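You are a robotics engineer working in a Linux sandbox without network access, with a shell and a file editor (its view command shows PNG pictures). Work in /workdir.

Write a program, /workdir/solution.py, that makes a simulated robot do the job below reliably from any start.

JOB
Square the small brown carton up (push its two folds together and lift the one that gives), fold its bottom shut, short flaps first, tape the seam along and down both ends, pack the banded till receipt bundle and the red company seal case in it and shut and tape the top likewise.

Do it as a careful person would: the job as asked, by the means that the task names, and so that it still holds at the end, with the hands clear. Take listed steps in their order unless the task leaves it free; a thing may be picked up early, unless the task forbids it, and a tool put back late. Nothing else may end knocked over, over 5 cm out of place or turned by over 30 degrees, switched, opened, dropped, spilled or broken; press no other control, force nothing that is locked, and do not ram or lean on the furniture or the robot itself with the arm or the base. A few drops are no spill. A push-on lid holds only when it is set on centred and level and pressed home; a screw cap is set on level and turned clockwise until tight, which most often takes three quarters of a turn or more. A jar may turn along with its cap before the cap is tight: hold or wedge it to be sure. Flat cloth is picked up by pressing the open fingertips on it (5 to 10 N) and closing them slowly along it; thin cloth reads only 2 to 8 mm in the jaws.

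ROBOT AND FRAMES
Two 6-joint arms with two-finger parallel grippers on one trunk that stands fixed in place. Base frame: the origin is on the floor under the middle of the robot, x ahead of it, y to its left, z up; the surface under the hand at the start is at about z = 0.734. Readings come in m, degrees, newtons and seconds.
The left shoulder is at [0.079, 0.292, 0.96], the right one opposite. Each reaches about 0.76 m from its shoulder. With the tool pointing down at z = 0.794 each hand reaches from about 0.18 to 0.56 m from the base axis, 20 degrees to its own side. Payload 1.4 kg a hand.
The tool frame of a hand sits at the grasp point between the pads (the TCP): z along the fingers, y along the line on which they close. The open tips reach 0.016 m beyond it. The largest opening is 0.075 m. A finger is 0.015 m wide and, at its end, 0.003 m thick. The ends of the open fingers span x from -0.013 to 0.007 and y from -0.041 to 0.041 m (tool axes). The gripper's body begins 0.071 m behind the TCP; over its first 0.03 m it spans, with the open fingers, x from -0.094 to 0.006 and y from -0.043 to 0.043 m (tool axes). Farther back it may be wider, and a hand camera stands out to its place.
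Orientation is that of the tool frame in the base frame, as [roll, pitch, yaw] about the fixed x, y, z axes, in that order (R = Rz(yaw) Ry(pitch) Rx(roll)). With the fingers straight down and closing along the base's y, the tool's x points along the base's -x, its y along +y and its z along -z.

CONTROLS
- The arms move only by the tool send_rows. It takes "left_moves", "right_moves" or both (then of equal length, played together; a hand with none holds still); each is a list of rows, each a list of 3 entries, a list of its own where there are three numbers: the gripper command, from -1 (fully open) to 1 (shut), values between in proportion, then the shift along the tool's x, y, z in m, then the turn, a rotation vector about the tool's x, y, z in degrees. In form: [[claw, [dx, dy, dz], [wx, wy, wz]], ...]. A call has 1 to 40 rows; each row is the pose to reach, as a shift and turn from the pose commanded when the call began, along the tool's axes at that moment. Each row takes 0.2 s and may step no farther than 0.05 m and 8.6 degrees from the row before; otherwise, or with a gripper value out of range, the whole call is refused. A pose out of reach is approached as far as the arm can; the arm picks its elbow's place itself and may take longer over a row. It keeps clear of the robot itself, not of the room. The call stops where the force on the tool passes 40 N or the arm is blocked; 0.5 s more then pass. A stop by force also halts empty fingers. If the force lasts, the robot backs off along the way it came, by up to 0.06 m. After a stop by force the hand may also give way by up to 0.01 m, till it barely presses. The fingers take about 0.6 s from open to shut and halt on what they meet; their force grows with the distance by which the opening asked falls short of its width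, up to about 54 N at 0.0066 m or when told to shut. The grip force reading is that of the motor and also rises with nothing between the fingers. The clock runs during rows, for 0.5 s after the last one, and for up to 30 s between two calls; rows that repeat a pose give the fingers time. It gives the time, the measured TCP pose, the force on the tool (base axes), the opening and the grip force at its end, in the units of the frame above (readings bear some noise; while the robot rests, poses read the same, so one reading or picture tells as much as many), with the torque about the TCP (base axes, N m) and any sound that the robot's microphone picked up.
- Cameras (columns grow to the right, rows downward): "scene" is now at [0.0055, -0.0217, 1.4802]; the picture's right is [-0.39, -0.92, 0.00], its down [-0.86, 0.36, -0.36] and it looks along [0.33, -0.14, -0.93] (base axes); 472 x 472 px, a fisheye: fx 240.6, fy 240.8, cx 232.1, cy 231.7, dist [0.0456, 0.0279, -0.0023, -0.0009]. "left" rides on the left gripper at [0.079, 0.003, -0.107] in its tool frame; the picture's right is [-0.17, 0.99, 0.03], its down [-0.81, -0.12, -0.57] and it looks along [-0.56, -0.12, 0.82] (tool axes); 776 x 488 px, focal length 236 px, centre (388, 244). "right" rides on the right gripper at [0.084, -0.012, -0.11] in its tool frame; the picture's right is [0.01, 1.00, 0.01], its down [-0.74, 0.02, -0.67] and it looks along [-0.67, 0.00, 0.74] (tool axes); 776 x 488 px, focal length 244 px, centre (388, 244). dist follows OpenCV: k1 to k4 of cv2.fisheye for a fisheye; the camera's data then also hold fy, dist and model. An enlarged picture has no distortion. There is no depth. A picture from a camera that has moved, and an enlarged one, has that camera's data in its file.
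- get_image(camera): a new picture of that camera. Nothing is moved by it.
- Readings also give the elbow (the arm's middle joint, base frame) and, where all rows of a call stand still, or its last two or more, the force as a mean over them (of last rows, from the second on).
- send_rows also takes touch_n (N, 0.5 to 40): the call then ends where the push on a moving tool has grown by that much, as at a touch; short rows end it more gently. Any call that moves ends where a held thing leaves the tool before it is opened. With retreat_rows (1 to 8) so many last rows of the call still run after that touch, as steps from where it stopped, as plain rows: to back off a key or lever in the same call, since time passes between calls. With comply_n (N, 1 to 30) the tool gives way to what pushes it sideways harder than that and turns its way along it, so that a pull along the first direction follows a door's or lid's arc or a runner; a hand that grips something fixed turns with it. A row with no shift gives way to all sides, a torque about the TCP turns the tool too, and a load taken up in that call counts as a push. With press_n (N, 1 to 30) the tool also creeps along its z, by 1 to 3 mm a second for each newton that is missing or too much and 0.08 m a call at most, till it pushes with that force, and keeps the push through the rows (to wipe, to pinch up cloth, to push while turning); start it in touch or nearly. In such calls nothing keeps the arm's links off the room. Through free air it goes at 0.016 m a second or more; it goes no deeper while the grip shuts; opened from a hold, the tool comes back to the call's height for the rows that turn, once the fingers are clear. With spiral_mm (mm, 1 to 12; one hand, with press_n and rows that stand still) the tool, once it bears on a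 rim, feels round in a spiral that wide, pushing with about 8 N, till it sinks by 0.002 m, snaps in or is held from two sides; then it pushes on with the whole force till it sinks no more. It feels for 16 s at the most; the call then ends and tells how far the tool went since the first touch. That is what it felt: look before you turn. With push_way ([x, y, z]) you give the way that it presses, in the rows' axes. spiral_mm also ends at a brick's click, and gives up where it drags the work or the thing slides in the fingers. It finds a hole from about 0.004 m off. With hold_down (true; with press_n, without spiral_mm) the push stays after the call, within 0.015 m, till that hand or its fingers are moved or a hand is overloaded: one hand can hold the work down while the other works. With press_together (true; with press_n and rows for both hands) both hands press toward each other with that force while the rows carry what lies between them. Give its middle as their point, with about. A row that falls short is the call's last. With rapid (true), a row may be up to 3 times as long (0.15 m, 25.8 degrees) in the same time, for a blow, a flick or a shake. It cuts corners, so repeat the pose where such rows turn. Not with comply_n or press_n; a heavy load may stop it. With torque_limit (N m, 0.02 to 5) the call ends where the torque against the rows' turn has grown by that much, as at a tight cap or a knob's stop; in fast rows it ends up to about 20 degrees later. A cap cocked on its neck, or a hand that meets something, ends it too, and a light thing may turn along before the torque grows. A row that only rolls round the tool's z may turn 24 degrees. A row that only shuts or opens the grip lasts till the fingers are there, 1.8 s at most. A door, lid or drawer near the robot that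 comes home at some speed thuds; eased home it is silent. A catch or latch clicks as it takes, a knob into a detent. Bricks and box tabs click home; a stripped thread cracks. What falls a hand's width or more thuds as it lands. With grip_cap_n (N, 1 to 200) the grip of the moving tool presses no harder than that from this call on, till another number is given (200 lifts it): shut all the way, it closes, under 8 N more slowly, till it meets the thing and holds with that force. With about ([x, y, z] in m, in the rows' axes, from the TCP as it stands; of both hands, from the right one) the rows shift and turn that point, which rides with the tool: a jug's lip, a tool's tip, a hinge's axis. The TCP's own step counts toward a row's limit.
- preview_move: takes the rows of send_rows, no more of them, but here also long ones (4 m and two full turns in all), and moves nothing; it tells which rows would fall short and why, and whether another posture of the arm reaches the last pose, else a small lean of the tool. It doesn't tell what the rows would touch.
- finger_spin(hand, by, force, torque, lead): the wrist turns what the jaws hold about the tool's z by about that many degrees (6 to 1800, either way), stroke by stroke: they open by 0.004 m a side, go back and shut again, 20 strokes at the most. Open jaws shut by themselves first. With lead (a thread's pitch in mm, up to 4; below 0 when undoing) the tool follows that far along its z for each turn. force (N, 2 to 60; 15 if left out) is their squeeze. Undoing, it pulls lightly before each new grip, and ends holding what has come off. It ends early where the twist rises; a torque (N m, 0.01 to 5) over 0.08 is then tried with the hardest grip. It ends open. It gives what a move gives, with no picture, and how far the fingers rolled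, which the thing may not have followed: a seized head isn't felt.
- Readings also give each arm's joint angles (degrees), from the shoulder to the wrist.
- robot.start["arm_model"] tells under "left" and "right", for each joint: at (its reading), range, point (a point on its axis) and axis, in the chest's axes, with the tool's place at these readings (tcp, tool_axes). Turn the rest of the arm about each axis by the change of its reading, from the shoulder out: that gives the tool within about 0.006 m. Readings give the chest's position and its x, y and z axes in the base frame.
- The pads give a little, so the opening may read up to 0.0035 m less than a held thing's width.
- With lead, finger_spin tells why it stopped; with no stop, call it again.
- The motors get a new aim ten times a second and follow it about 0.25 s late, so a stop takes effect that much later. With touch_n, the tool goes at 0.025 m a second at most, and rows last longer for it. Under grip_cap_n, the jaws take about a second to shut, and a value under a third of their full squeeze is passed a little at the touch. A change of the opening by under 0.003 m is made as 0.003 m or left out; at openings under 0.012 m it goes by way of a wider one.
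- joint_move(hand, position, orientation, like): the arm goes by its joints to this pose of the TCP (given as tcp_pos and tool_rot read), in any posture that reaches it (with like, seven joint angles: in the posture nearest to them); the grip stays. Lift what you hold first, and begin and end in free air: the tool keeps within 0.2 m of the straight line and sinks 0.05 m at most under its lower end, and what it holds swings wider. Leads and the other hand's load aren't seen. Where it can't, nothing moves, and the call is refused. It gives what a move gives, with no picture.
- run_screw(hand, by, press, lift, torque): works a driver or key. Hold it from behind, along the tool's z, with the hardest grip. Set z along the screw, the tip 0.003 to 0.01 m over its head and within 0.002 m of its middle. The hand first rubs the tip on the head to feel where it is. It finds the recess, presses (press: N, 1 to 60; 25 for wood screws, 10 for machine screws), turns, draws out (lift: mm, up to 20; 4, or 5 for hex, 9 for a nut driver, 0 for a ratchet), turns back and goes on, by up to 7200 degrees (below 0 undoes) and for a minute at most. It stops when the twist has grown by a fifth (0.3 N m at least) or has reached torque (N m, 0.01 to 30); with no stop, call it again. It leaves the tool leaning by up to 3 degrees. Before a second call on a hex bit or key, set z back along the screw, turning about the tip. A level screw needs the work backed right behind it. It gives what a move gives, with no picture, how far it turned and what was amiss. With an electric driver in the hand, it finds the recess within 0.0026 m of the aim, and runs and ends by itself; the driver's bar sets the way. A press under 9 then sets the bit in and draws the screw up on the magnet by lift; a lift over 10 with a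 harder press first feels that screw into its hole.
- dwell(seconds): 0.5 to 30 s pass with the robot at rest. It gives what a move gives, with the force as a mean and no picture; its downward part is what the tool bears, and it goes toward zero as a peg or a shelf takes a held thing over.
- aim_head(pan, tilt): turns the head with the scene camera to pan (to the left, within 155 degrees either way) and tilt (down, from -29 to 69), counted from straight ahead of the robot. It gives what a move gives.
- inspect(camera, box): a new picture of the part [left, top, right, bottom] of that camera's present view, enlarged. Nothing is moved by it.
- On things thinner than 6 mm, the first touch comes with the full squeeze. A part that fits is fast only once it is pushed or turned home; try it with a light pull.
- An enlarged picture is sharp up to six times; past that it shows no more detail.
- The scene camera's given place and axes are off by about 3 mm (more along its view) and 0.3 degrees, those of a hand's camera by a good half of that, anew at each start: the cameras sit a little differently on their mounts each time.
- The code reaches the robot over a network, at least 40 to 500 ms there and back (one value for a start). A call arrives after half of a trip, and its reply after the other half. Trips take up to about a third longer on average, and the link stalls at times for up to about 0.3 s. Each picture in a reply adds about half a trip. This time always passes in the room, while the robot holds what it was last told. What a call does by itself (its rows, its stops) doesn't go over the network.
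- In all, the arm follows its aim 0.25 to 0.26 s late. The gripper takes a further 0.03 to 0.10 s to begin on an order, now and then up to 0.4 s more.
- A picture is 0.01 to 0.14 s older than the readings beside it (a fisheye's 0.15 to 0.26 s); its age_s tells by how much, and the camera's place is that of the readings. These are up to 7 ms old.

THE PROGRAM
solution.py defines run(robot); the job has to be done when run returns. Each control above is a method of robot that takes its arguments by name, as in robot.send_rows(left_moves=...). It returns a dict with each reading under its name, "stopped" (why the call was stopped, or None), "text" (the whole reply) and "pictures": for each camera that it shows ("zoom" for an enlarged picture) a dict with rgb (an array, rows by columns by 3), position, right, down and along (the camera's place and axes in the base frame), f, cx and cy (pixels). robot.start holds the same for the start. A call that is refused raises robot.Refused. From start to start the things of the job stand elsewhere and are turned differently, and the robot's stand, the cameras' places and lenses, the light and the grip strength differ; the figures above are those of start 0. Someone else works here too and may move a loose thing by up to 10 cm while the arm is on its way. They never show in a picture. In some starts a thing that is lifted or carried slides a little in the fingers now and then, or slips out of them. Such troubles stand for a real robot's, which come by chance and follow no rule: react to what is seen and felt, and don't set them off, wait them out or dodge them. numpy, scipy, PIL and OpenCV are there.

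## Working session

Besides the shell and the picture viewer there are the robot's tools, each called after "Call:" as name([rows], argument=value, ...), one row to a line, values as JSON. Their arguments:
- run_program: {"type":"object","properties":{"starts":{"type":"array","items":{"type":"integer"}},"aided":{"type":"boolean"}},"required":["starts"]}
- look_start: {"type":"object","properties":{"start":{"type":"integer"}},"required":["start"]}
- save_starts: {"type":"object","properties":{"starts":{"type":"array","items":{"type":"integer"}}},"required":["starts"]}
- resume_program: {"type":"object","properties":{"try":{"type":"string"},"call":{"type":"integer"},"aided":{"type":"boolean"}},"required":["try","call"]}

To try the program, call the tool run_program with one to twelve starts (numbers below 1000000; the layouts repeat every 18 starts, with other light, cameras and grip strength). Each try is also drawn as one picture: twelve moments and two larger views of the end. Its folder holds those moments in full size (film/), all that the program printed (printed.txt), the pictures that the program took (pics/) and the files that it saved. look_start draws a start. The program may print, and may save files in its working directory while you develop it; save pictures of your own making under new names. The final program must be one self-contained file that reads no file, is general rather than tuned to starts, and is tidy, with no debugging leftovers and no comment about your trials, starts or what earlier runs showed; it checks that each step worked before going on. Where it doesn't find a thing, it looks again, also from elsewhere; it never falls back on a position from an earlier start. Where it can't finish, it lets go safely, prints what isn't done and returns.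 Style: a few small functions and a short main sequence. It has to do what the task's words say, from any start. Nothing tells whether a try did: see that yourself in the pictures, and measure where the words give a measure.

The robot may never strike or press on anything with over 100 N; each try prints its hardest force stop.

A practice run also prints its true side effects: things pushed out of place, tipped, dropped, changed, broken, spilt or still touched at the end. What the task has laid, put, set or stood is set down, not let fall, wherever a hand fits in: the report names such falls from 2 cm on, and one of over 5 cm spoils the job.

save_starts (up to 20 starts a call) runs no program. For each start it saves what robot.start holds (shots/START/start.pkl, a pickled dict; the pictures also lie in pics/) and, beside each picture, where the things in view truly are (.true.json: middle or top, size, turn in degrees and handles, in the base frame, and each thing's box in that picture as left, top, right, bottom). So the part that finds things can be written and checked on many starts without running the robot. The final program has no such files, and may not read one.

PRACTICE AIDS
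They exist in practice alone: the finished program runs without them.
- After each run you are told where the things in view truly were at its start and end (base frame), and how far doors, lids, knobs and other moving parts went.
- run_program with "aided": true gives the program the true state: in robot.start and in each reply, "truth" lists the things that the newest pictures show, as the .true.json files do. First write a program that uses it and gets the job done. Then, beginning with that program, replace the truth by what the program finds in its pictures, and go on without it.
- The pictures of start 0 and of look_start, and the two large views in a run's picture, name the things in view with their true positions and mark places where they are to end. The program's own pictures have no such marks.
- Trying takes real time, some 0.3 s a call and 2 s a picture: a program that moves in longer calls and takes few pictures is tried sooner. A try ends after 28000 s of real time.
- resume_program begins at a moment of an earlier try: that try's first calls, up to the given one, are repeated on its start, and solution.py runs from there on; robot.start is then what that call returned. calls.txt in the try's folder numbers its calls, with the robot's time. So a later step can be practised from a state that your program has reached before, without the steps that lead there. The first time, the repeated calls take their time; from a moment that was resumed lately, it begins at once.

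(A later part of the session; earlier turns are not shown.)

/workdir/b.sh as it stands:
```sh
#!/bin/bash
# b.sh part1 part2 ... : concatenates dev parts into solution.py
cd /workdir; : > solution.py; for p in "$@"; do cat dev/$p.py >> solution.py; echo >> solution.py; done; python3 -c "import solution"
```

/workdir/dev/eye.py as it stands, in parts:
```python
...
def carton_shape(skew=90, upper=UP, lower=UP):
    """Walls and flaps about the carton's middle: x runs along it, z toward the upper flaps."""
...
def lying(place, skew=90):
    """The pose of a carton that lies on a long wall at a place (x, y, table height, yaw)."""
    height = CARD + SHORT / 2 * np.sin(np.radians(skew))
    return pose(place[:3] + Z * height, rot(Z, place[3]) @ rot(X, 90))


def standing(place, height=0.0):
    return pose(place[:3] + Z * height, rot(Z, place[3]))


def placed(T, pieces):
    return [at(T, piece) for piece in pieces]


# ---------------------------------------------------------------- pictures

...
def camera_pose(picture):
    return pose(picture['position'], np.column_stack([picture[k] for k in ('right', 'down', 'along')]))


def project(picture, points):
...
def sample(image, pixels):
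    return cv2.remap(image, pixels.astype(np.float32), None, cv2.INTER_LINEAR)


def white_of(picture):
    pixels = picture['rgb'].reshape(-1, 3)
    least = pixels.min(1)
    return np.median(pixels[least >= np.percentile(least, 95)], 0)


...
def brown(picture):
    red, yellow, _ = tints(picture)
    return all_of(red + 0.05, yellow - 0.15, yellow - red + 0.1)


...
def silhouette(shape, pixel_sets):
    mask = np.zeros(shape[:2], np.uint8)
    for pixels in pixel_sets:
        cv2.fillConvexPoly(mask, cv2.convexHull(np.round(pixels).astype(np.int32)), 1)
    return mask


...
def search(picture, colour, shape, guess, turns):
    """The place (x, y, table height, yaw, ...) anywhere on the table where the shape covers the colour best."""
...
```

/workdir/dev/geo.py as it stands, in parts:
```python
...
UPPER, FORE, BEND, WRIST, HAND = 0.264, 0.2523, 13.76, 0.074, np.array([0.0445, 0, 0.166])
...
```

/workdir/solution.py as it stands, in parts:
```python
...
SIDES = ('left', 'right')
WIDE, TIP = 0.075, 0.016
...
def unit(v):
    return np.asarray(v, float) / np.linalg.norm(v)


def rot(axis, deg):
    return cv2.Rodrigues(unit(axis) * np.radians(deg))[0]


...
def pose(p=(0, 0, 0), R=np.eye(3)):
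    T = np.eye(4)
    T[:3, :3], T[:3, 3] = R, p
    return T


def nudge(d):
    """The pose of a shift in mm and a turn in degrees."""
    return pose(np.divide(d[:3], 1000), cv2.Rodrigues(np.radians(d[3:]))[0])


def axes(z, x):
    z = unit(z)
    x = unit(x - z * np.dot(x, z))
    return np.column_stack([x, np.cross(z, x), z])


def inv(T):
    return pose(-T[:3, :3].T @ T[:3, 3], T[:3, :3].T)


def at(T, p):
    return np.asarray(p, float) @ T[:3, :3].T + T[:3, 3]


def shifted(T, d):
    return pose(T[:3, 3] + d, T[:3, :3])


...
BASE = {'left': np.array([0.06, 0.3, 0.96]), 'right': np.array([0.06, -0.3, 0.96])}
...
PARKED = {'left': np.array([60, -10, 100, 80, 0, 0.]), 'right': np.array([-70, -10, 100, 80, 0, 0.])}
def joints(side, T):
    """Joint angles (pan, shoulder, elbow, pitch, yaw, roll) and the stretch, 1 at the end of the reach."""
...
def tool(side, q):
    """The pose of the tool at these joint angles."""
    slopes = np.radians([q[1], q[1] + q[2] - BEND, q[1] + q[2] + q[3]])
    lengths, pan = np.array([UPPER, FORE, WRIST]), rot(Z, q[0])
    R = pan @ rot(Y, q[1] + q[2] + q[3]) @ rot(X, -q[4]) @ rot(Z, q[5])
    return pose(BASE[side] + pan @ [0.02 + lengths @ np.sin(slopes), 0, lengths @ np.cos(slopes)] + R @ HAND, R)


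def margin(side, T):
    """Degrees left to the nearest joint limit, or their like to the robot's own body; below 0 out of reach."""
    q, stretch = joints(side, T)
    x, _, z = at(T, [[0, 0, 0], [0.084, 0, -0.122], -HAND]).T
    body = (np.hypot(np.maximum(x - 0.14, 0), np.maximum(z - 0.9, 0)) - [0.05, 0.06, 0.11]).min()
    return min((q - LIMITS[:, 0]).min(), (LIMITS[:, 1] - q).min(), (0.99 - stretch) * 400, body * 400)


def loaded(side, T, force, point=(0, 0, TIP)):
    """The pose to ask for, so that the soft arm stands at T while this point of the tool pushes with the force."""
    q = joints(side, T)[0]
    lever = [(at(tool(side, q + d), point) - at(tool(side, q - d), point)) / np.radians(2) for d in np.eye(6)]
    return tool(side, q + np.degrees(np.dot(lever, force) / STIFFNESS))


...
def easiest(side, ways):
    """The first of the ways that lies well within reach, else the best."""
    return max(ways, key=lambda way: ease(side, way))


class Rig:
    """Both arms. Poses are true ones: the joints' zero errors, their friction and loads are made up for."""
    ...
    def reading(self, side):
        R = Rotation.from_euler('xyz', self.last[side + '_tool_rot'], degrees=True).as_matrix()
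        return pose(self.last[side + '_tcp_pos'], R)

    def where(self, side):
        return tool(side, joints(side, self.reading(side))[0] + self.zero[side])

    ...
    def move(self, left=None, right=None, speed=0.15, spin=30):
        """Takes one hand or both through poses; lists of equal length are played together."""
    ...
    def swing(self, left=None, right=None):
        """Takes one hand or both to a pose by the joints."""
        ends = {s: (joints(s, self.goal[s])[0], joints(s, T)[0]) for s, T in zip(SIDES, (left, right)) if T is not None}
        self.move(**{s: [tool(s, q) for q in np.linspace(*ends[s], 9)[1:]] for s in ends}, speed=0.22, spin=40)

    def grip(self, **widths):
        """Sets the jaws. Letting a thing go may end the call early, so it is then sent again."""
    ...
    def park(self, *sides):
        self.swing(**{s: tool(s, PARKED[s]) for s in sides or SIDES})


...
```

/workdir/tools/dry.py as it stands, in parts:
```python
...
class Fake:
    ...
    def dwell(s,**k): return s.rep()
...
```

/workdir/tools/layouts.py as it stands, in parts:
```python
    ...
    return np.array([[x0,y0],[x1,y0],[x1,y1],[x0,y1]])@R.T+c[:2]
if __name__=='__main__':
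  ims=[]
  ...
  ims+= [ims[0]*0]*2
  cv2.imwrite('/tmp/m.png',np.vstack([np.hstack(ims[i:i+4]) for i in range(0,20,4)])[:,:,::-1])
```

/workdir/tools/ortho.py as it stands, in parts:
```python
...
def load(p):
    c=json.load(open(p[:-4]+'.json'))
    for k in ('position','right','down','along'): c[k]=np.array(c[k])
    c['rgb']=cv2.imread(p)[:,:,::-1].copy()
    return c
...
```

```bash
cd /workdir && cat >> dev/eye.py <<'EOF'


def outline(picture, pieces):
    """Points on the rim of the shape as it is seen: weights of its corners, and outward normals."""
    pixels = [project(picture, piece) for piece in pieces]
    mask, corners, first = silhouette(picture['rgb'].shape, pixels), np.vstack(pixels), 0
    pick, weights, normals = np.eye(len(corners)), [], []
    for piece in pixels:
        ring = first + cv2.convexHull(piece.astype(np.float32), returnPoints=False)[:, 0]
        first += len(piece)
        for a, b in zip(ring, np.roll(ring, -1)):
            edge = corners[b] - corners[a]
            count = min(int(np.hypot(*edge) / 6 + 0.3), 100)
            weights += [pick[a] + (pick[b] - pick[a]) * (k + 0.5) / count for k in range(count)]
            normals += [unit(edge[::-1] * [1, -1] + 1e-9)] * count
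    weights, normals = np.array(weights), np.array(normals)
    outer = sample(1 - mask, (weights @ corners + 2 * normals)[None])[0] > 0
    return weights[outer], normals[outer]


def edges(picture, seen, pieces, reach):
    """Where the colour ends, near each point of the shape's rim that shows such an end."""
    weights, normals = outline(picture, pieces)
    points, steps = project(picture, weights @ np.vstack(pieces)), np.arange(-reach - 4, reach + 5)
    profile = sample(seen, points[:, None] + normals[:, None] * steps[:, None])
    last = np.clip(np.cumsum(profile - 0.5, 1).argmax(1), 3, len(steps) - 5)
    near = np.take_along_axis(profile, last[:, None] + np.arange(-3, 5), 1)
    clear = near[:, :3].mean(1) - near[:, -3:].mean(1) > 0.4
    offsets = steps[last] - 1.5 + near[:, 2:6].sum(1)
    return weights[clear], normals[clear], (points + normals * offsets[:, None])[clear], len(points)


def misses(picture, pieces, found):
    weights, normals, targets, _ = found
    return ((project(picture, weights @ np.vstack(pieces)) - targets) * normals).sum(1)


def refine(views, colour, shape, guess, spread, reaches=(30, 14, 6)):
    """Fits numbers, within about their spread of the guess, till the shape's rim lies on the colour's in all views."""
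    def numbers(x):
        return guess + x * spread

    def errors(x):
        pieces = shape(numbers(x))
        return np.concatenate([*(misses(v, pieces, f) for v, f in zip(views(numbers(x)), found)), *[x] * 8])

    x, seen = np.zeros(len(guess)), [colour(view) for view in views(guess)]
    for reach in reaches:
        found = [edges(view, s, shape(numbers(x)), reach) for view, s in zip(views(numbers(x)), seen)]
        x = least_squares(errors, x, loss='cauchy', f_scale=reach / 5, max_nfev=12).x
    return numbers(x), (abs(errors(x)[:-8 * len(x)]) < 3).sum() / max(1, sum(f[3] for f in found))


class Eye:
    """The three cameras, with their poses corrected."""

    def __init__(self, rig):
        self.rig, self.robot = rig, rig.robot
        self.robot.aim_head(pan=-15, tilt=60)
        self.wide = {name: self.robot.get_image(camera=name)['pictures'][name] for name in ('scene', *SIDES)}
        self.mount = {s: inv(rig.reading(s)) @ camera_pose(self.wide[s]) for s in SIDES}
        self.white = {name: white_of(picture) for name, picture in self.wide.items()}
        self.fix = {name: np.zeros(6) for name in self.wide}

    def corrected(self, picture):
        name, T = picture['name'], camera_pose(picture)
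        if name in SIDES:
            true = tool(name, joints(name, picture['hand'])[0] + self.rig.zero[name]) @ self.mount[name]
            told = picture['hand'] @ self.mount[name]
        else:
            true = told = camera_pose(self.wide[name])
        return dict(picture, pose=true @ nudge(self.fix[name]) @ inv(told) @ T, white=self.white[name])

    def overview(self):
        return self.corrected(dict(self.robot.get_image(camera='scene')['pictures']['scene'], name='scene'))

    def zoom(self, points, name='scene'):
        wide, hand = self.wide[name], None
        if name in SIDES:
            self.rig.last = self.robot.dwell(seconds=0.7)
            hand = self.rig.reading(name)
        pixels = project(dict(wide, pose=camera_pose(wide) if hand is None else hand @ self.mount[name]), points)
        size = np.array(wide['rgb'].shape[1::-1]) - 1
        half = min(np.ptp(pixels, axis=0).max() * (0.6 if hand is None else 0.65) + 4, size.min() / 2)
        middle = np.clip((pixels.min(0) + pixels.max(0)) / 2, half, size - half)
        reply = self.robot.inspect(camera=name, box=[int(v) for v in (*(middle - half), *(middle + half))])
        return self.corrected(dict(reply['pictures']['zoom'], name=name, hand=hand))

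    def balance(self, pictures, pieces):
        """Sets a camera's white by the colour of the card."""
        card = [p['rgb'][silhouette(p['rgb'].shape, [project(p, q) for q in pieces]) > 0] for p in pictures]
        self.white[pictures[0]['name']] = np.median(np.vstack(card), 0) / [0.88, 0.76, 0.53]


def flat_carton(place):
    return placed(lying(place, 2), FLAT)


FLAT = carton_shape(2)


def survey_poses(side, middle, count=7):
    """Postures, as unlike as may be, from which a hand's camera sees the flat carton."""
    choices = []
    for forward, sideways, roll, distance in product((0, 0.4, 0.8, 1.2), (-1, -0.5, 0, 0.5, 1), range(90, 271, 30),
                                                     (0.26, 0.36)):
        R = axes([forward, sideways, -1], rot(Z, roll) @ X)
        view = R @ unit([-0.25, 0, 1])
        T = pose(middle - view * distance - R @ [0.08, 0, -0.11], R)
        if view[2] < -0.62 and margin(side, T) > 10 and T[2, 3] > middle[2] + 0.11:
            choices.append(joints(side, T)[0])
    chosen = [min(choices, key=lambda q: np.linalg.norm(q - PARKED[side]))]
    while len(chosen) < count:
        chosen.append(max(choices, key=lambda q: np.linalg.norm(q - np.array(chosen), axis=1).min()))
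    return [tool(side, q) for q in sorted(chosen, key=lambda q: q[5])]


def survey(rig, eye, place):
    pictures = [eye.zoom(np.vstack(flat_carton(place)))]
    for side in SIDES:
        for T in survey_poses(side, place[:3]):
            rig.swing(**{side: T})
            pictures.append(eye.zoom(np.vstack(flat_carton(place)), side))
        rig.park(side)
    return pictures


def calibrate(rig, eye, pictures, place):
    """Finds the joints' zero errors, the cameras' errors and the table's height from views of the flat carton."""
    def views(x):
        rig.zero.update(left=x[4:10], right=x[10:16])
        eye.fix.update(left=x[16:22], right=x[22:28], scene=x[28:34])
        return [eye.corrected(p) for p in pictures]

    for name in eye.wide:
        eye.balance([p for p in pictures if p['name'] == name], flat_carton(place))
    spread = np.r_[0.02, 0.02, 0.012, 5, [3] * 12, np.repeat([1.2, 0.12, 1.2, 0.12, 3, 0.25], 3)]
    x, share = refine(views, brown, flat_carton, np.r_[place, np.zeros(30)], spread, (70, 35, 14, 6))
    views(x)
    return x[:4], share
EOF
cat > dev/dbg2.py <<'EOF'
import pickle,time
np.set_printoptions(precision=4, suppress=True, linewidth=200)
TRUTH={}
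class Spy:
    def __init__(s,r): s.r=r; s.start=r.start; s.Refused=r.Refused; s.note(r.start)
    def note(s,r):
        for t in r.get('truth',[]): TRUTH[t['name'].replace('small brown carton','c').strip()]=t
        s.fresh={t['name'].replace('small brown carton','c').strip():t for t in r.get('truth',[])}
        return r
    def __getattr__(s,n): return lambda **k: s.note(getattr(s.r,n)(**k))
def errs(g,sides=SIDES):
    return ' '.join('%s e%s F%s'%(s[0],np.round((g.where(s)[:3,3]-g.goal[s][:3,3])*1000).astype(int),np.round(g.last[s+'_force']).astype(int)) for s in sides)
def brief(robot):
    o=[]; T=robot.fresh
    for n,t in sorted(T.items()):
        if 'wall' in n and n!=max(k for k in T if 'wall' in k): continue
        if 'now' in t and 'flap' in n and abs(t['now'])<3: continue
        if 'now' in t: o.append('%s=%.0f' % (''.join(w[0] for w in n.split()[1:]).upper(), t['now']))
        elif n=='c': o.append('%s y%s t%s' % (t['centre'], t['yaw'], t.get('tilt')))
    return ' '.join(o)
EOF
cat > dev/c1.py <<'EOF'
def run(robot):
    robot=Spy(robot); g=Rig(robot); g.park(); eye=Eye(g); D={}
    D['over']=o=eye.overview(); sc,place=search(o,brown,flat_carton,[.4,-.1,.73,-90],range(-85,90,5))
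    D['pics']=survey(g,eye,place); D['place0']=place; D['wide']=eye.wide; D['mount']=eye.mount
    t=time.time(); place,share=calibrate(g,eye,D['pics'],place); c=TRUTH['c']
    print('cal %.0fs %.2f'%(time.time()-t,share),((place[:3]+Z*.002-c['centre']-rot(Z,c['yaw'])@X*.075)*1000).round(1),g.zero['left'].round(1),g.zero['right'].round(1))
    for n,r in (('outgoing goods tray',.15),('red tape gun',.15),('banded till receipt bundle',.07),('red company seal case',.07)):
        if n in TRUTH: D[n]=eye.zoom(np.array(TRUTH[n]['centre'])+np.array([[r,r,0],[-r,-r,0],[r,-r,0],[-r,r,0]]))
    D['truth']=dict(TRUTH); D['touch']=[]; B=standing(place); g.grip(left=0,right=0)
    for s,sg in zip(SIDES,(1,-1)):
        for tilt in (0,35):
            p=at(B,[-.02,-.02,.0126]); w=unit((p-BASE[s])*[1,1,0])
            T=easiest(s,[[pose(p-R[:,2]*TIP,R)] for b in range(0,60,5) for R in [rot(np.cross(Z,w),-b)@rot(w,-sg*tilt)@axes(-Z,-w)]])[0]
            g.swing(**{s:shifted(T,Z*.1)}); g.move(**{s:[shifted(T,Z*.015),loaded(s,T,-Z*6)]},speed=.06); z=eye.zoom(p+np.array([[.05,.05,0],[-.05,-.05,0]]))
            g.last=robot.dwell(seconds=.5); D['touch'].append((s,g.reading(s),z,g.last[s+'_force'])); print('%.1f'%((at(g.where(s),[0,0,TIP])-p)[2]*1000),end=' ')
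            g.move(**{s:shifted(T,Z*.1)})
        g.park(s)
    pickle.dump(D,open('D.pkl','wb'))
EOF
./b.sh geo eye dbg2 c1 && cat > tools/t2.py <<'EOF'
import sys; sys.path+=['tools','.']
from layouts import things,load
from solution import *
for s in (1,2,10,12,17):
    c=load(f'shots/{s}/pics/000_scene.png'); c['pose']=camera_pose(c); c['white']=white_of(c)
    sc,p=search(c,brown,flat_carton,[.4,-.1,.73,-90],range(-85,90,5))
    for side in SIDES:
        Q=[PARKED[side]]+[joints(side,T)[0] for T in survey_poses(side,p[:3])]+[PARKED[side]]
        W=[tool(side,q) for a,b in zip(Q,Q[1:]) for q in np.linspace(a,b,10)]
        print(s,side,'low %.3f'%min(T[2,3]-.73 for T in W),'far %.2f'%max(T[0,3]-p[0] for T in W),'m %.0f'%min(margin(side,T) for T in W),np.min(Q[1:-1],0).round(),np.max(Q[1:-1],0).round())
print([tool(s,PARKED[s])[:3,3] for s in SIDES], [margin(s,tool(s,PARKED[s])) for s in SIDES])
EOF
python3 tools/t2.py
```

```text
1 left low 0.136 far -0.00 m 8 [ -64.   37.   55.  -13.  -23. -100.] [-36.  54. 104.  32.  21.  42.]
1 right low 0.103 far 0.00 m 8 [-25. -10.  50.  -9. -52. -81.] [ 44.  54. 138.  76.  32. 104.]
2 left low 0.127 far 0.12 m 8 [ -76.   17.   68.    6.  -33. -101.] [-40.  49. 123.  54.  13.  22.]
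2 right low 0.120 far 0.01 m 8 [-31. -40.  96.  49. -30. -92.] [ 60.  36. 140.  75.  32.  90.]
10 left low 0.132 far 0.02 m 8 [ -66.   -9.   75.    4.  -45. -107.] [ -7.  37. 146.  64.  22.  40.]
10 right low 0.113 far 0.01 m 8 [ -8. -26.  58.  -1. -17. -47.] [ 57.  50. 154.  72.  45. 107.]
12 left low 0.124 far 0.03 m 8 [-69.   1.  57.   0. -43. -88.] [-15.  43. 140.  71.  24.  53.]
12 right low 0.113 far 0.00 m 8 [-11. -37.  56.  11. -35. -76.] [ 68.  60. 159.  76.  44. 102.]
17 left low 0.117 far 0.08 m 8 [ -71.   29.   45.  -19.  -36. -107.] [-34.  61. 118.  47.  26.  35.]
17 right low 0.103 far 0.01 m 8 [ -31.   -1.   66.  -11.  -50. -101.] [ 52.  46. 154.  74.  32. 107.]
[array([0.1685, 0.488 , 1.0359]), array([ 0.1342, -0.504 ,  1.0359])] [np.float64(7.999999999999986), np.float64(7.999999999999972)]
```

Call:
run_program(starts=[12,0,19,2], aided=true)

```text
start 12: the program ran to its end; ended at 134 s after 81 calls; force stops 0; side effects: none; picture: runs/047_start12/film.png
truly, at the start (base frame, m): small brown carton middle [0.396, 0.0, 0.738], turned -90.0 degrees; banded till receipt bundle middle [0.459, 0.316, 0.761], turned 58.0 degrees; small brown carton inside top [0.352, 0.0, 0.815], turned -90.0 degrees; red company seal case middle [0.366, 0.337, 0.755], turned 81.0 degrees; red tape gun middle [0.381, -0.451, 0.765], turned 17.0 degrees; small brown carton right wall middle [0.397, -0.18, 0.741], turned to 2.0 degrees (shut 90.0, open 0.0); small brown carton right bottom flap middle [0.312, -0.18, 0.741], turned to -0.0 degrees (shut 90.0, open 0.0); small brown carton right top flap middle [0.482, -0.18, 0.741], turned to -0.0 degrees (shut 90.0, open 0.0); small brown carton back wall middle [0.397, -0.15, 0.747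], turned to 178.0 degrees (shut 90.0, open 0.0); small brown carton back bottom flap middle [0.308, -0.15, 0.747], turned to 0.0 degrees (shut 90.0, open 0.0); small brown carton back top flap middle [0.486, -0.149, 0.747], turned to 0.0 degrees (shut 90.0, open 0.0); outgoing goods tray middle [0.437, 0.282, 0.742], turned 104.0 degrees
truly, at the end (base frame, m): small brown carton middle [0.396, 0.0, 0.738], turned -90.0 degrees; banded till receipt bundle middle [0.459, 0.316, 0.761], turned 58.0 degrees; small brown carton inside top [0.352, 0.0, 0.815], turned -90.0 degrees; red company seal case middle [0.366, 0.337, 0.755], turned 81.0 degrees; red tape gun middle [0.381, -0.451, 0.765], turned 17.0 degrees; outgoing goods tray middle [0.437, 0.282, 0.742], turned 104.0 degrees
truly, parts that move: small brown carton right wall turns from 90 (shut) to 0 (open) degrees: 2 at the start, 2 to 2 on the way, 2 at the end; small brown carton right bottom flap turns from 90 (shut) to 0 (open) degrees: -0 at the start, -0 to -0 on the way, -0 at the end; small brown carton right top flap turns from 90 (shut) to 0 (open) degrees: -0 at the start, -0 to -0 on the way, -0 at the end; small brown carton back wall turns from 90 (shut) to 0 (open) degrees: 178 at the start, 178 to 178 on the way, 178 at the end; small brown carton back bottom flap turns from 90 (shut) to 0 (open) degrees: 0 at the start, 0 to 0 on the way, 0 at the end; small brown carton back top flap turns from 90 (shut) to 0 (open) degrees: 0 at the start, 0 to 0 on the way, 0 at the end; small brown carton front bottom flap turns from 90 (shut) to 0 (open) degrees: 0 at the start, 0 to 0 on the way, 0 at the end; small brown carton left bottom flap turns from 90 (shut) to 0 (open) degrees: 0 at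 the start, 0 to 0 on the way, 0 at the end
cal 3s 0.90 [-9.3  4.5 -0.3] [0.6 0.3 0.6 2.  0.4 3.7] [-1.  -0.3  1.   1.4  2.8 -3.3]
-0.8 -0.9 2.1 1.4

start 0: the program ran to its end; ended at 173 s after 81 calls; force stops 0; side effects: none; picture: runs/047_start0/film.png
truly, at the start (base frame, m): small brown carton middle [0.494, -0.112, 0.736], turned -79.0 degrees; banded till receipt bundle middle [0.491, 0.178, 0.761], turned 153.0 degrees; small brown carton inside top [0.45, -0.12, 0.813], turned -79.0 degrees; red company seal case middle [0.581, 0.116, 0.753], turned -116.0 degrees; outgoing goods tray middle [0.558, 0.192, 0.741], turned -117.0 degrees; small brown carton left bottom flap middle [0.405, -0.098, 0.742], turned to 0.0 degrees (shut 90.0, open 0.0); small brown carton front bottom flap middle [0.406, -0.128, 0.736], turned to 0.0 degrees (shut 90.0, open 0.0); small brown carton back bottom flap middle [0.434, -0.276, 0.745], turned to 0.0 degrees (shut 90.0, open 0.0); small brown carton left wall middle [0.488, -0.082, 0.742], turned to 2.0 degrees (shut 90.0, open 0.0); small brown carton back wall middle [0.521, -0.259, 0.745], turned to 178.0 degrees (shut 90.0, open 0.0); small brown carton left top flap middle [0.572, -0.067, 0.742], turned to 0.0 degrees (shut 90.0, open 0.0); small brown carton front top flap middle [0.581, -0.095, 0.736], turned to 0.0 degrees (shut 90.0, open 0.0); small brown carton back top flap middle [0.609, -0.243, 0.745], turned to 0.0 degrees (shut 90.0, open 0.0); red tape gun middle [0.486, -0.45, 0.763], turned 31.0 degrees
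truly, at the end (base frame, m): small brown carton middle [0.494, -0.112, 0.736], turned -79.0 degrees; banded till receipt bundle middle [0.491, 0.178, 0.761], turned 153.0 degrees; small brown carton inside top [0.45, -0.12, 0.813], turned -79.0 degrees; red company seal case middle [0.581, 0.116, 0.753], turned -116.0 degrees
truly, parts that move: small brown carton left bottom flap turns from 90 (shut) to 0 (open) degrees: 0 at the start, 0 to 0 on the way, 0 at the end; small brown carton front bottom flap turns from 90 (shut) to 0 (open) degrees: 0 at the start, 0 to 0 on the way, 0 at the end; small brown carton back bottom flap turns from 90 (shut) to 0 (open) degrees: 0 at the start, 0 to 0 on the way, 0 at the end; small brown carton left wall turns from 90 (shut) to 0 (open) degrees: 2 at the start, 2 to 2 on the way, 2 at the end; small brown carton back wall turns from 90 (shut) to 0 (open) degrees: 178 at the start, 178 to 178 on the way, 178 at the end; small brown carton left top flap turns from 90 (shut) to 0 (open) degrees: 0 at the start, 0 to 0 on the way, 0 at the end; small brown carton front top flap turns from 90 (shut) to 0 (open) degrees: 0 at the start, 0 to 0 on the way, 0 at the end; small brown carton back top flap turns from 90 (shut) to 0 (open) degrees: 0 at the start, 0 to 0 on the way, 0 at the end
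cal 4s 0.88 [-9.7 -4.  -1.3] [-0.   0.8  0.5 -0.6 -2.   1.3] [-0.6  0.   1.3  0.6  0.5 -1.1]
-2.2 -2.0 -4.2 -4.1

start 19: the program ran to its end; ended at 154 s after 81 calls; force stops 0; side effects: none; picture: runs/047_start19/film.png
truly, at the start (base frame, m): small brown carton middle [0.546, -0.217, 0.728], turned -94.0 degrees; banded till receipt bundle middle [0.623, 0.161, 0.751], turned 99.0 degrees; small brown carton inside top [0.502, -0.214, 0.805], turned -94.0 degrees; red company seal case middle [0.522, 0.099, 0.745], turned -166.0 degrees; small brown carton left bottom flap middle [0.464, -0.181, 0.735], turned to 0.0 degrees (shut 90.0, open 0.0); small brown carton front bottom flap middle [0.458, -0.211, 0.728], turned to 0.0 degrees (shut 90.0, open 0.0); small brown carton back bottom flap middle [0.448, -0.36, 0.737], turned to 0.0 degrees (shut 90.0, open 0.0); small brown carton left wall middle [0.548, -0.187, 0.735], turned to 2.0 degrees (shut 90.0, open 0.0); small brown carton back wall middle [0.536, -0.366, 0.737], turned to 178.0 degrees (shut 90.0, open 0.0); small brown carton left top flap middle [0.633, -0.192, 0.735], turned to 0.0 degrees (shut 90.0, open 0.0); small brown carton front top flap middle [0.635, -0.223, 0.728], turned to 0.0 degrees (shut 90.0, open 0.0); small brown carton back top flap middle [0.625, -0.372, 0.737], turned to 0.0 degrees (shut 90.0, open 0.0)
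truly, at the end (base frame, m): small brown carton middle [0.546, -0.214, 0.728], turned -94.0 degrees; banded till receipt bundle middle [0.623, 0.161, 0.751], turned 99.0 degrees; small brown carton inside top [0.501, -0.211, 0.805], turned -94.0 degrees; red company seal case middle [0.522, 0.099, 0.745], turned -166.0 degrees; small brown carton right bottom flap middle [0.448, -0.387, 0.731], turned to -0.0 degrees (shut 90.0, open 0.0)
truly, parts that move: small brown carton left bottom flap turns from 90 (shut) to 0 (open) degrees: 0 at the start, 0 to 0.4 on the way, 0.3 at the end; small brown carton front bottom flap turns from 90 (shut) to 0 (open) degrees: 0 at the start, 0 to 0 on the way, 0 at the end; small brown carton back bottom flap turns from 90 (shut) to 0 (open) degrees: 0 at the start, 0 to 0 on the way, 0 at the end; small brown carton left wall turns from 90 (shut) to 0 (open) degrees: 2 at the start, 2 to 2 on the way, 2 at the end; small brown carton back wall turns from 90 (shut) to 0 (open) degrees: 178 at the start, 178 to 178 on the way, 178 at the end; small brown carton left top flap turns from 90 (shut) to 0 (open) degrees: 0 at the start, 0 to 0 on the way, 0 at the end; small brown carton front top flap turns from 90 (shut) to 0 (open) degrees: 0 at the start, 0 to 0 on the way, 0 at the end; small brown carton back top flap turns from 90 (shut) to 0 (open) degrees: 0 at the start, 0 to 0 on the way, 0 at the end
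cal 4s 0.93 [-4.8 -6.6  4.3] [-1.1 -0.1  0.2 -1.4  0.4  1.4] [-0.9 -0.3  0.1  1.2  0.8 -3.7]
2.7 2.3 -2.4 -1.7

start 2: the program ran to its end; ended at 136 s after 81 calls; force stops 0; side effects: none; picture: runs/047_start2/film.png
truly, at the start (base frame, m): small brown carton middle [0.314, -0.157, 0.734], turned -108.0 degrees; banded till receipt bundle middle [0.46, 0.186, 0.756], turned -115.0 degrees; small brown carton inside top [0.271, -0.144, 0.81], turned -108.0 degrees; red company seal case middle [0.357, 0.219, 0.75], turned 125.0 degrees; small brown carton left wall middle [0.323, -0.129, 0.74], turned to 2.0 degrees (shut 90.0, open 0.0); small brown carton left bottom flap middle [0.242, -0.103, 0.74], turned to 0.0 degrees (shut 90.0, open 0.0); outgoing goods tray middle [0.411, 0.165, 0.738], turned 88.0 degrees; small brown carton front bottom flap middle [0.229, -0.131, 0.734], turned to 0.0 degrees (shut 90.0, open 0.0); small brown carton left top flap middle [0.404, -0.154, 0.74], turned to 0.0 degrees (shut 90.0, open 0.0); small brown carton back wall middle [0.269, -0.3, 0.743], turned to 178.0 degrees (shut 90.0, open 0.0); small brown carton front top flap middle [0.399, -0.184, 0.734], turned to 0.0 degrees (shut 90.0, open 0.0); small brown carton back bottom flap middle [0.184, -0.274, 0.743], turned to 0.0 degrees (shut 90.0, open 0.0); small brown carton back top flap middle [0.353, -0.327, 0.743], turned to 0.0 degrees (shut 90.0, open 0.0); carton leaflet middle [0.661, -0.278, 0.865], turned -82.0 degrees
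truly, at the end (base frame, m): small brown carton middle [0.314, -0.157, 0.734], turned -108.0 degrees; banded till receipt bundle middle [0.46, 0.186, 0.756], turned -115.0 degrees; small brown carton inside top [0.271, -0.144, 0.81], turned -108.0 degrees; red company seal case middle [0.357, 0.219, 0.75], turned 125.0 degrees; red tape gun middle [0.331, -0.609, 0.761], turned 12.0 degrees; small brown carton right wall middle [0.26, -0.329, 0.736], turned to 2.0 degrees (shut 90.0, open 0.0); small brown carton back bottom flap middle [0.184, -0.273, 0.743], turned to 0.0 degrees (shut 90.0, open 0.0); small brown carton back wall middle [0.269, -0.3, 0.743], turned to 178.0 degrees (shut 90.0, open 0.0); small brown carton back top flap middle [0.353, -0.327, 0.743], turned to 0.0 degrees (shut 90.0, open 0.0)
truly, parts that move: small brown carton left wall turns from 90 (shut) to 0 (open) degrees: 2 at the start, 2 to 2 on the way, 2 at the end; small brown carton left bottom flap turns from 90 (shut) to 0 (open) degrees: 0 at the start, 0 to 0 on the way, 0 at the end; small brown carton front bottom flap turns from 90 (shut) to 0 (open) degrees: 0 at the start, 0 to 0 on the way, 0 at the end; small brown carton left top flap turns from 90 (shut) to 0 (open) degrees: 0 at the start, 0 to 0 on the way, 0 at the end; small brown carton back wall turns from 90 (shut) to 0 (open) degrees: 178 at the start, 178 to 178 on the way, 178 at the end; small brown carton front top flap turns from 90 (shut) to 0 (open) degrees: 0 at the start, 0 to 0 on the way, 0 at the end; small brown carton back bottom flap turns from 90 (shut) to 0 (open) degrees: 0 at the start, 0 to 0 on the way, 0 at the end; small brown carton back top flap turns from 90 (shut) to 0 (open) degrees: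 0 at the start, 0 to 0 on the way, 0 at the end
cal 4s 0.80 [-8.4 -6.7  0.4] [-0.3  0.2  0.5 -0.5 -1.8  0.2] [-0.5  0.2  0.8  0.5 -2.1  0.7]
0.5 0.9 -3.7 -3.0
```

```bash
cd /workdir && cat > tools/cal.py <<'EOF'
import sys,pickle,glob; sys.path+=['.']
from solution import *
class R0: pass
def loadD(f):
    D=pickle.load(open(f,'rb')); e=Eye.__new__(Eye); e.rig=R0(); e.rig.zero={s:np.zeros(6) for s in SIDES}
    e.wide,e.mount=D['wide'],D['mount']; e.white={n:white_of(p) for n,p in e.wide.items()}; e.fix={n:np.zeros(6) for n in e.wide}
    return D,e
def draw(p,pieces,colour=None,reach=6):
    im=p['rgb'].copy()
    if colour is not None:
        s=colour(p); im=(im*(.55+.45*s[...,None])).astype(np.uint8)
        for t in edges(p,s,pieces,reach)[2]: cv2.circle(im,tuple(np.round(t).astype(int)),1,(0,255,255),-1)
    w,n=outline(p,pieces)
    for t in project(p,w@np.vstack(pieces)): cv2.circle(im,tuple(np.round(t).astype(int)),1,(255,0,255),-1)
    return im
def mont(ims,cols,h=320,out='/tmp/m.png'):
    ims=[cv2.resize(i,(h,h),interpolation=cv2.INTER_AREA) for i in ims]; ims+=[ims[0]*0]*(-len(ims)%cols)
    cv2.imwrite(out,np.vstack([np.hstack(ims[i:i+cols]) for i in range(0,len(ims),cols)])[:,:,::-1])
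if __name__=='__main__':
    D,e=loadD(sys.argv[1]); place,sh=calibrate(e.rig,e,D['pics'],D['place0']); print(D['pics'][1]['rgb'].shape)
    mont([draw(e.corrected(p),flat_carton(place),brown) for p in D['pics']],5,380)
EOF
python3 tools/cal.py runs/047_start0/D.pkl
```

```text
(488, 776, 3)
```

View /tmp/m.png

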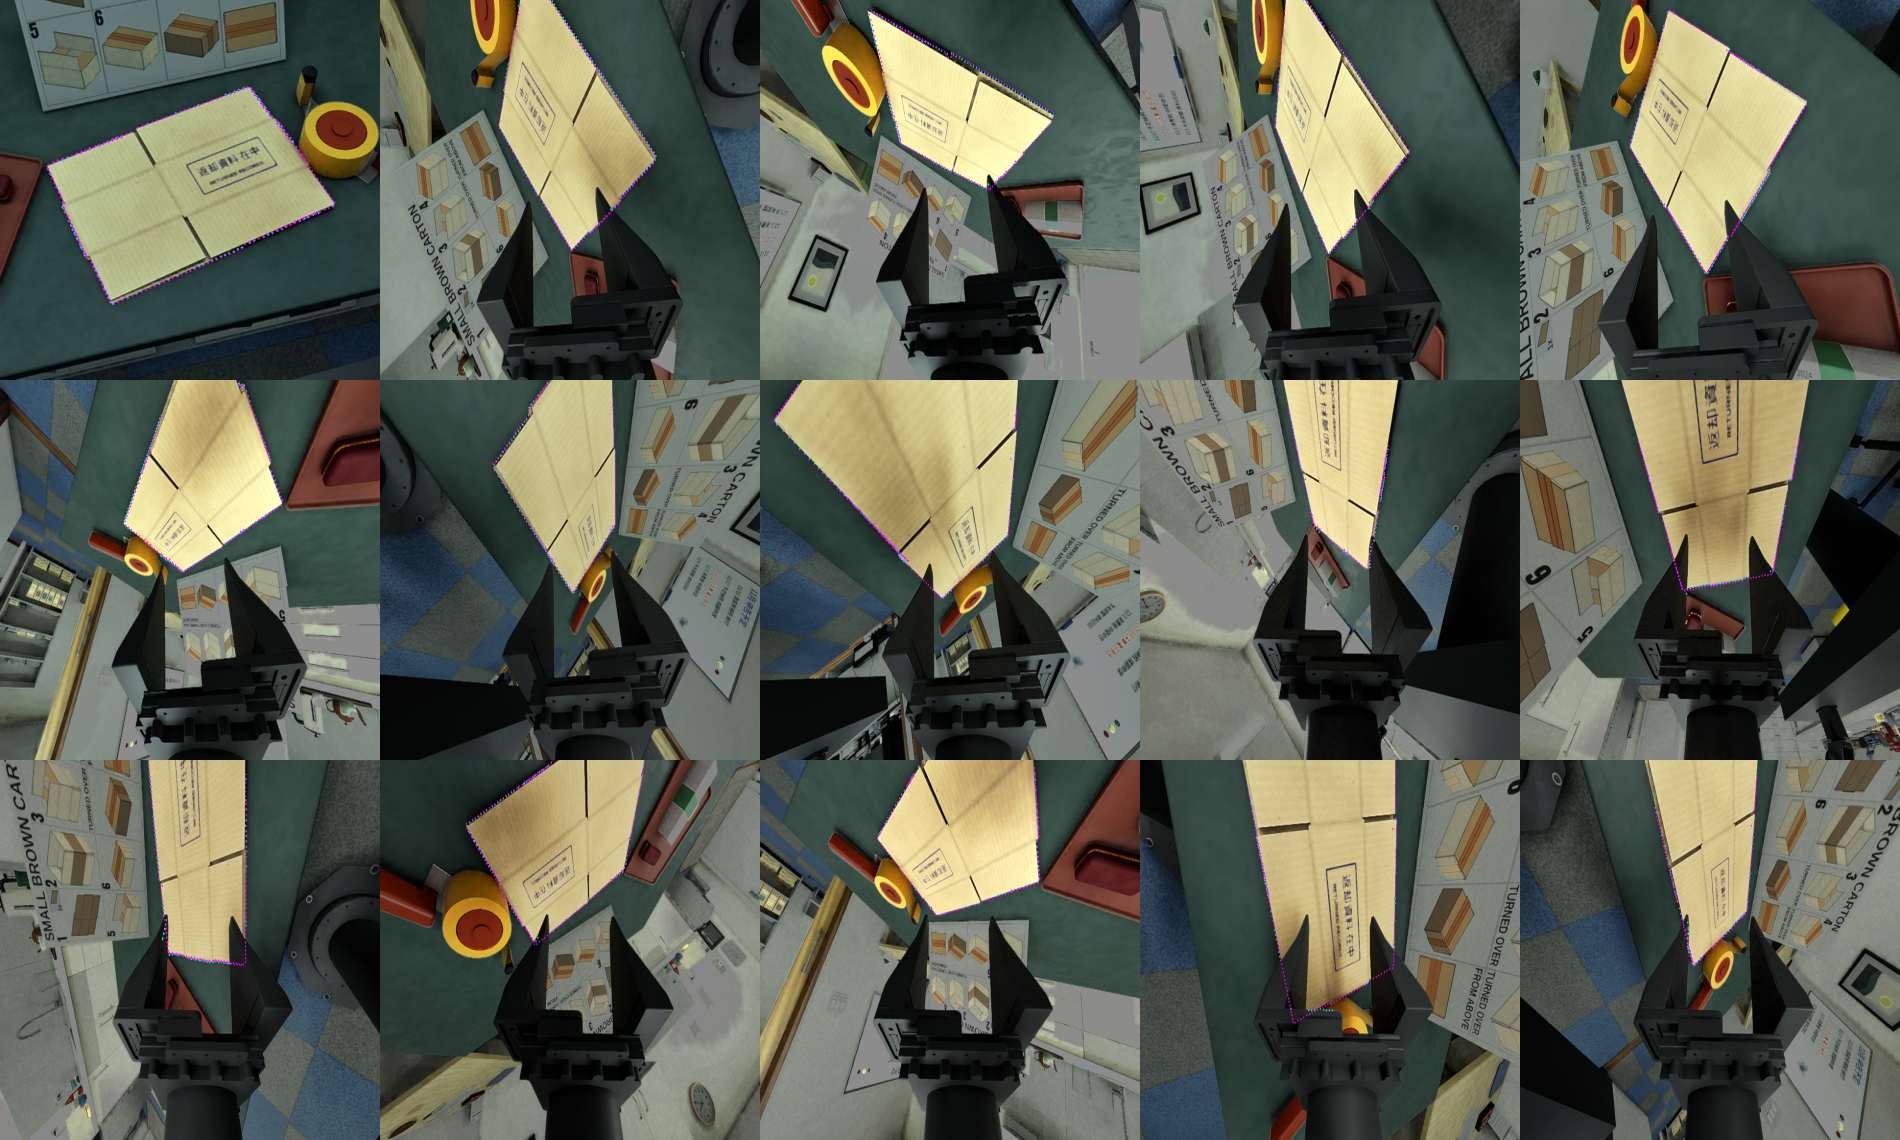

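```bash
cd /workdir && cat > tools/cal2.py <<'EOF'
import sys; sys.path+=['tools']
from cal import *
np.set_printoptions(precision=2)
def grav(side,q):
    def U(q):
        c=np.cos(np.radians([q[1], q[1] + q[2] - BEND, q[1] + q[2] + q[3]])); e,p,w=np.cumsum(c*[UPPER,FORE,WRIST])
        return 9.8*(1.0*e/2+.4*e+.6*(e+p)/2+.45*p+.4*w+.75*at(tool(side,q),[-.035,0,-.105])[2])
    return -np.array([(U(q+d)-U(q-d))/np.radians(2) for d in np.eye(6)])
for f in sys.argv[1:]:
    D,e=loadD(f); place,sh=calibrate(e.rig,e,D['pics'],D['place0']); c=D['truth']['c']
    true=np.r_[np.array(c['centre'])+rot(Z,c['yaw'])@X*.075-Z*.002,c['yaw']]
    V=[e.corrected(p) for p in D['pics']]; F=[edges(v,brown(v),flat_carton(place),8) for v in V]
    Q=[None]+[joints(p['name'],p['hand'])[0] for p in V[1:]]; G=[None]+[grav(p['name'],q) for p,q in zip(V[1:],Q[1:])]
    x0=np.r_[place,e.rig.zero['left'],e.rig.zero['right'],np.zeros(18)]
    print(f)
    for name,n in (('base',0),('grav',3),('gsign',3),('bias',1),('tool',6)):
        def err(x):
            o=[]; P=flat_carton(x[:4]); e.fix.update(left=x[16:22], right=x[22:28], scene=x[28:34]); k=x[34:]
            for p,fo,q,g in zip(D['pics'],F,Q,G):
                s=p['name']
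                if q is not None:
                    z=x[4:10] if s=='left' else x[10:16]
                    if name in('grav','tool'): z=z+g*[0,k[0],k[1],k[2],k[2],k[2]]
                    if name=='gsign': z=z+np.tanh(g/.05)*[0,k[0],k[1],k[2],k[2],k[2]]
                    e.rig.zero[s]=z
                o.append(misses(e.corrected(p),P,fo)+(k[0] if name=='bias' else k[3] if name=='tool' else 0))
            return np.concatenate(o+[x[16:34]/np.repeat([1.2,.12,1.2,.12,3,.25] if name!='tool' else [5,3,5,3,3,.25],3)*2,k*.01])
        r=least_squares(err,np.r_[x0,np.zeros(n)],loss='cauchy',x_scale='jac',max_nfev=25); x=r.x
        print('  ',name,round(r.cost),'med %.2f'%np.median(abs(r.fun)),(x[:3]-true[:3])*1000,x[34:],x[4:16].round(1),x[16:28].round(1) if name in('tool',) else '')
EOF
python3 tools/cal2.py runs/047_start*/D.pkl
```

```text
runs/047_start0/D.pkl
   base 682 med 0.59 [-9.86 -5.05 -2.03] [] [-0.1  0.9  0.5 -0.7 -2.   1.6 -0.7  0.1  1.4  0.5  0.5 -0.9] 
   grav 667 med 0.55 [-11.78  -6.44   1.15] [ 0.06 -0.1   0.29] [-0.3 -0.3  1.  -0.5 -2.1  1.6 -0.9 -0.9  2.   0.9  0.5 -0.9] 
   gsign 599 med 0.47 [-9.47 -3.48 -5.23] [ 0.21 -0.04  0.24] [ 0.1  0.5  0.9 -1.1 -1.9  1.2 -0.6 -0.1  1.2  0.7  0.6 -1.3] 
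   bias 677 med 0.58 [-9.59 -5.25 -1.89] [0.36] [-0.1  0.8  0.5 -0.8 -2.   1.7 -0.8  0.   1.4  0.5  0.5 -0.9] 
   tool 654 med 0.53 [-11.97  -6.08   1.45] [ 0.06 -0.09  0.25  0.41  0.    0.  ] [-0.3 -0.5  1.2 -0.6 -2.1  1.6 -0.8 -1.1  2.1  0.8  0.5 -0.2] [-0.2  1.2 -5.9  0.1  0.   0.2  0.7 -0.5  0.6 -0.3  0.3 -0.5]
runs/047_start12/D.pkl
   base 964 med 0.58 [-8.78  4.57 -0.39] [] [ 0.7  0.3  0.6  2.   0.4  3.1 -1.  -0.3  0.9  1.5  2.8 -3.1] 
   grav 911 med 0.61 [-8.86  4.84 -1.09] [0.04 0.01 0.64] [ 0.7 -0.2  0.5  2.   0.4  3.2 -1.  -0.9  0.8  1.6  2.8 -3.3] 
   gsign 900 med 0.56 [-9.92  4.77 -3.72] [0.46 0.34 0.18] [ 0.6 -0.4  0.8  1.5  0.4  3.7 -0.9 -0.8  1.   1.   2.8 -3. ] 
   bias 954 med 0.55 [-8.28  4.41 -0.35] [0.48] [ 0.7  0.1  0.8  1.9  0.4  3.4 -1.1 -0.3  0.7  1.6  2.8 -3. ] 
   tool 885 med 0.60 [-9.58  4.87  1.25] [ 0.09 -0.01  0.94  0.23  0.    0.  ] [ 0.6 -1.3  0.9  2.   0.3  3.2 -0.9 -1.8  0.9  2.   2.8 -2.8] [-0.5  1.1  2.9  0.3  0.1  0.5  0.7 -2.3  7.1  0.   0.2 -0.5]
runs/047_start19/D.pkl
   base 479 med 0.41 [ -5.37 -10.75   3.41] [] [-1.1  0.3 -0.2 -1.6 -0.1  1.  -1.4 -0.   0.   1.2  0.8 -3.8] 
   grav 470 med 0.38 [ -6.1  -10.39   3.79] [ 0.06 -0.    0.51] [-1.2 -0.7  0.1 -2.  -0.1  0.7 -1.4 -0.8  0.1  1.4  0.8 -4. ] 
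   gsign 445 med 0.37 [-5.71 -8.99  1.11] [-0.75  1.78  0.15] [-1.2  1.  -1.8 -1.6  0.1  1.6 -1.2  0.7 -1.7  1.2  0.9 -3.9] 
   bias 476 med 0.43 [ -5.44 -10.07   3.49] [-0.37] [-1.1  0.4 -0.3 -1.4 -0.   1.  -1.3  0.   0.   1.2  0.8 -3.9] 
   tool 450 med 0.39 [ -7.94 -10.47   6.49] [ 0.1  -0.04  0.62 -0.74  0.    0.  ] [-1.2 -1.6  0.5 -1.8 -0.1  0.6 -1.4 -1.4  0.2  1.8  0.9 -3.2] [-0.6 -5.   1.6 -0.5  0.1  0.9  1.2 -1.  -1.1 -0.2  0.4 -0.8]
runs/047_start2/D.pkl
   base 557 med 0.45 [-8.59 -6.72 -0.21] [] [-0.3  0.4  0.4 -0.5 -1.8  0.2 -0.5 -0.   1.1  0.3 -2.1  0.7] 
   grav 542 med 0.44 [-6.31 -6.75 -5.71] [-0.03  0.08  0.25] [-0.1  1.5 -0.2 -1.  -1.7  0.2 -0.6  0.3  0.8 -0.1 -2.1  0.4] 
   gsign 549 med 0.44 [-8.2  -5.85 -2.88] [ 0.   -0.91  0.11] [-0.2  0.4  1.6 -0.9 -1.7  0.  -0.3 -0.1  1.9  0.4 -2.   0.6] 
   bias 550 med 0.45 [-8.09 -7.   -0.61] [0.66] [-0.3  0.5  0.4 -0.6 -1.8 -0.1 -0.6  0.2  0.7  0.6 -2.1  0.6] 
   tool 527 med 0.44 [-6.94 -6.   -5.22] [-0.01  0.07  0.3   0.64  0.    0.  ] [-0.2  1.3 -0.1 -1.  -1.8 -0.8 -0.4  0.2  0.6  0.2 -2.1  1.1] [-0.8 -1.8 -4.7 -0.3 -0.4  0.6  0.9  0.3  4.8  0.1  0.5 -0.5]
```

```bash
cd /workdir && cat > tools/cal3.py <<'EOF'
import sys; sys.path+=['tools']
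from cal import *
np.set_printoptions(precision=2)
for f in sys.argv[1:]:
    D,e=loadD(f); c=D['truth']['c']
    true=np.r_[np.array(c['centre'])+rot(Z,c['yaw'])@X*.075-Z*.002,c['yaw']]
    e.balance(D['pics'][:1],flat_carton(true))
    for p in (D['pics'][0],D['over']):
        v=e.corrected(p)
        for sz in (1e-5,.02):
            x,sh=refine(lambda x:[v],brown,flat_carton,true,np.array([.02,.02,sz,5]),(10,6,6)); print(((x-true)*[1e3,1e3,1e3,1]).round(1),end=' ')
    place,sh=calibrate(e.rig,e,D['pics'],D['place0']); print(e.fix['scene'], D['pics'][0]['position'],D['wide']['scene']['position'])
EOF
python3 tools/cal3.py runs/047_start*/D.pkl; python3 -c "
import pickle,numpy as np
for s in (0,1,2,12):
    d=pickle.load(open(f'/workdir/shots/{s}/start.pkl','rb')); print(d['chest position'] if 'chest position' in d else [k for k in d], d.get('chest axes')[0],[d['arm_model'][k]['joints'][0]['point'] if 'joints' in d['arm_model'][k] else list(d['arm_model'][k]) for k in ('left','right')])"
```

```text
[ 0.5  5.3  0.  -0.6] [-3.1  5.8  6.6 -0.4] [ 2.8  7.1  0.  -0.9] [-5.2  8.3 14.4 -0.4] [ 2.83  1.31  2.72 -0.36  0.5   0.38] [ 0.02 -0.02  1.49] [ 0.02 -0.02  1.49]
[ 2.9 -1.3  0.  -0.7] [-1.1 -1.1  9.1 -0.3] [ 4.8 -0.2  0.  -0.3] [ 1.4  0.2  8.1 -0.1] [-0.86  2.76  2.25 -0.66 -0.17 -0.37] [ 0.02 -0.02  1.49] [ 0.02 -0.02  1.49]
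[-1.8 -0.4  0.  -0.1] [-1.9 -0.4  0.2 -0.1] [ 1.3  0.4 -0.   0.4] [ 2.3 -0.  -1.4  0.3] [ 0.35 -0.82 -2.41  0.12  0.31  0.7 ] [ 0.02 -0.02  1.49] [ 0.02 -0.02  1.49]
[-1.7  1.6  0.   0.5] [-3.8  2.5  4.3  0.5] [3.8 3.2 0.  0.7] [-3.5  5.8 13.7  1.1] [ 2.24  0.75  4.04 -0.07  0.66  0.82] [ 0.02 -0.02  1.49] [ 0.02 -0.02  1.49]
[-0.0002, -0.0001, 0.96] [1.0, -0.0002, 0.0] [['at', 'range', 'point', 'axis', 'slides', 'tcp', 'tool_axes'], ['at', 'range', 'point', 'axis', 'slides', 'tcp', 'tool_axes']]
[0.0001, -0.0002, 0.96] [1.0, 0.0, 0.0] [['at', 'range', 'point', 'axis', 'slides', 'tcp', 'tool_axes'], ['at', 'range', 'point', 'axis', 'slides', 'tcp', 'tool_axes']]
[-0.0, -0.0001, 0.9601] [1.0, -0.0004, 0.0] [['at', 'range', 'point', 'axis', 'slides', 'tcp', 'tool_axes'], ['at', 'range', 'point', 'axis', 'slides', 'tcp', 'tool_axes']]
[0.0, -0.0001, 0.96] [1.0, 0.0001, 0.0] [['at', 'range', 'point', 'axis', 'slides', 'tcp', 'tool_axes'], ['at', 'range', 'point', 'axis', 'slides', 'tcp', 'tool_axes']]
```

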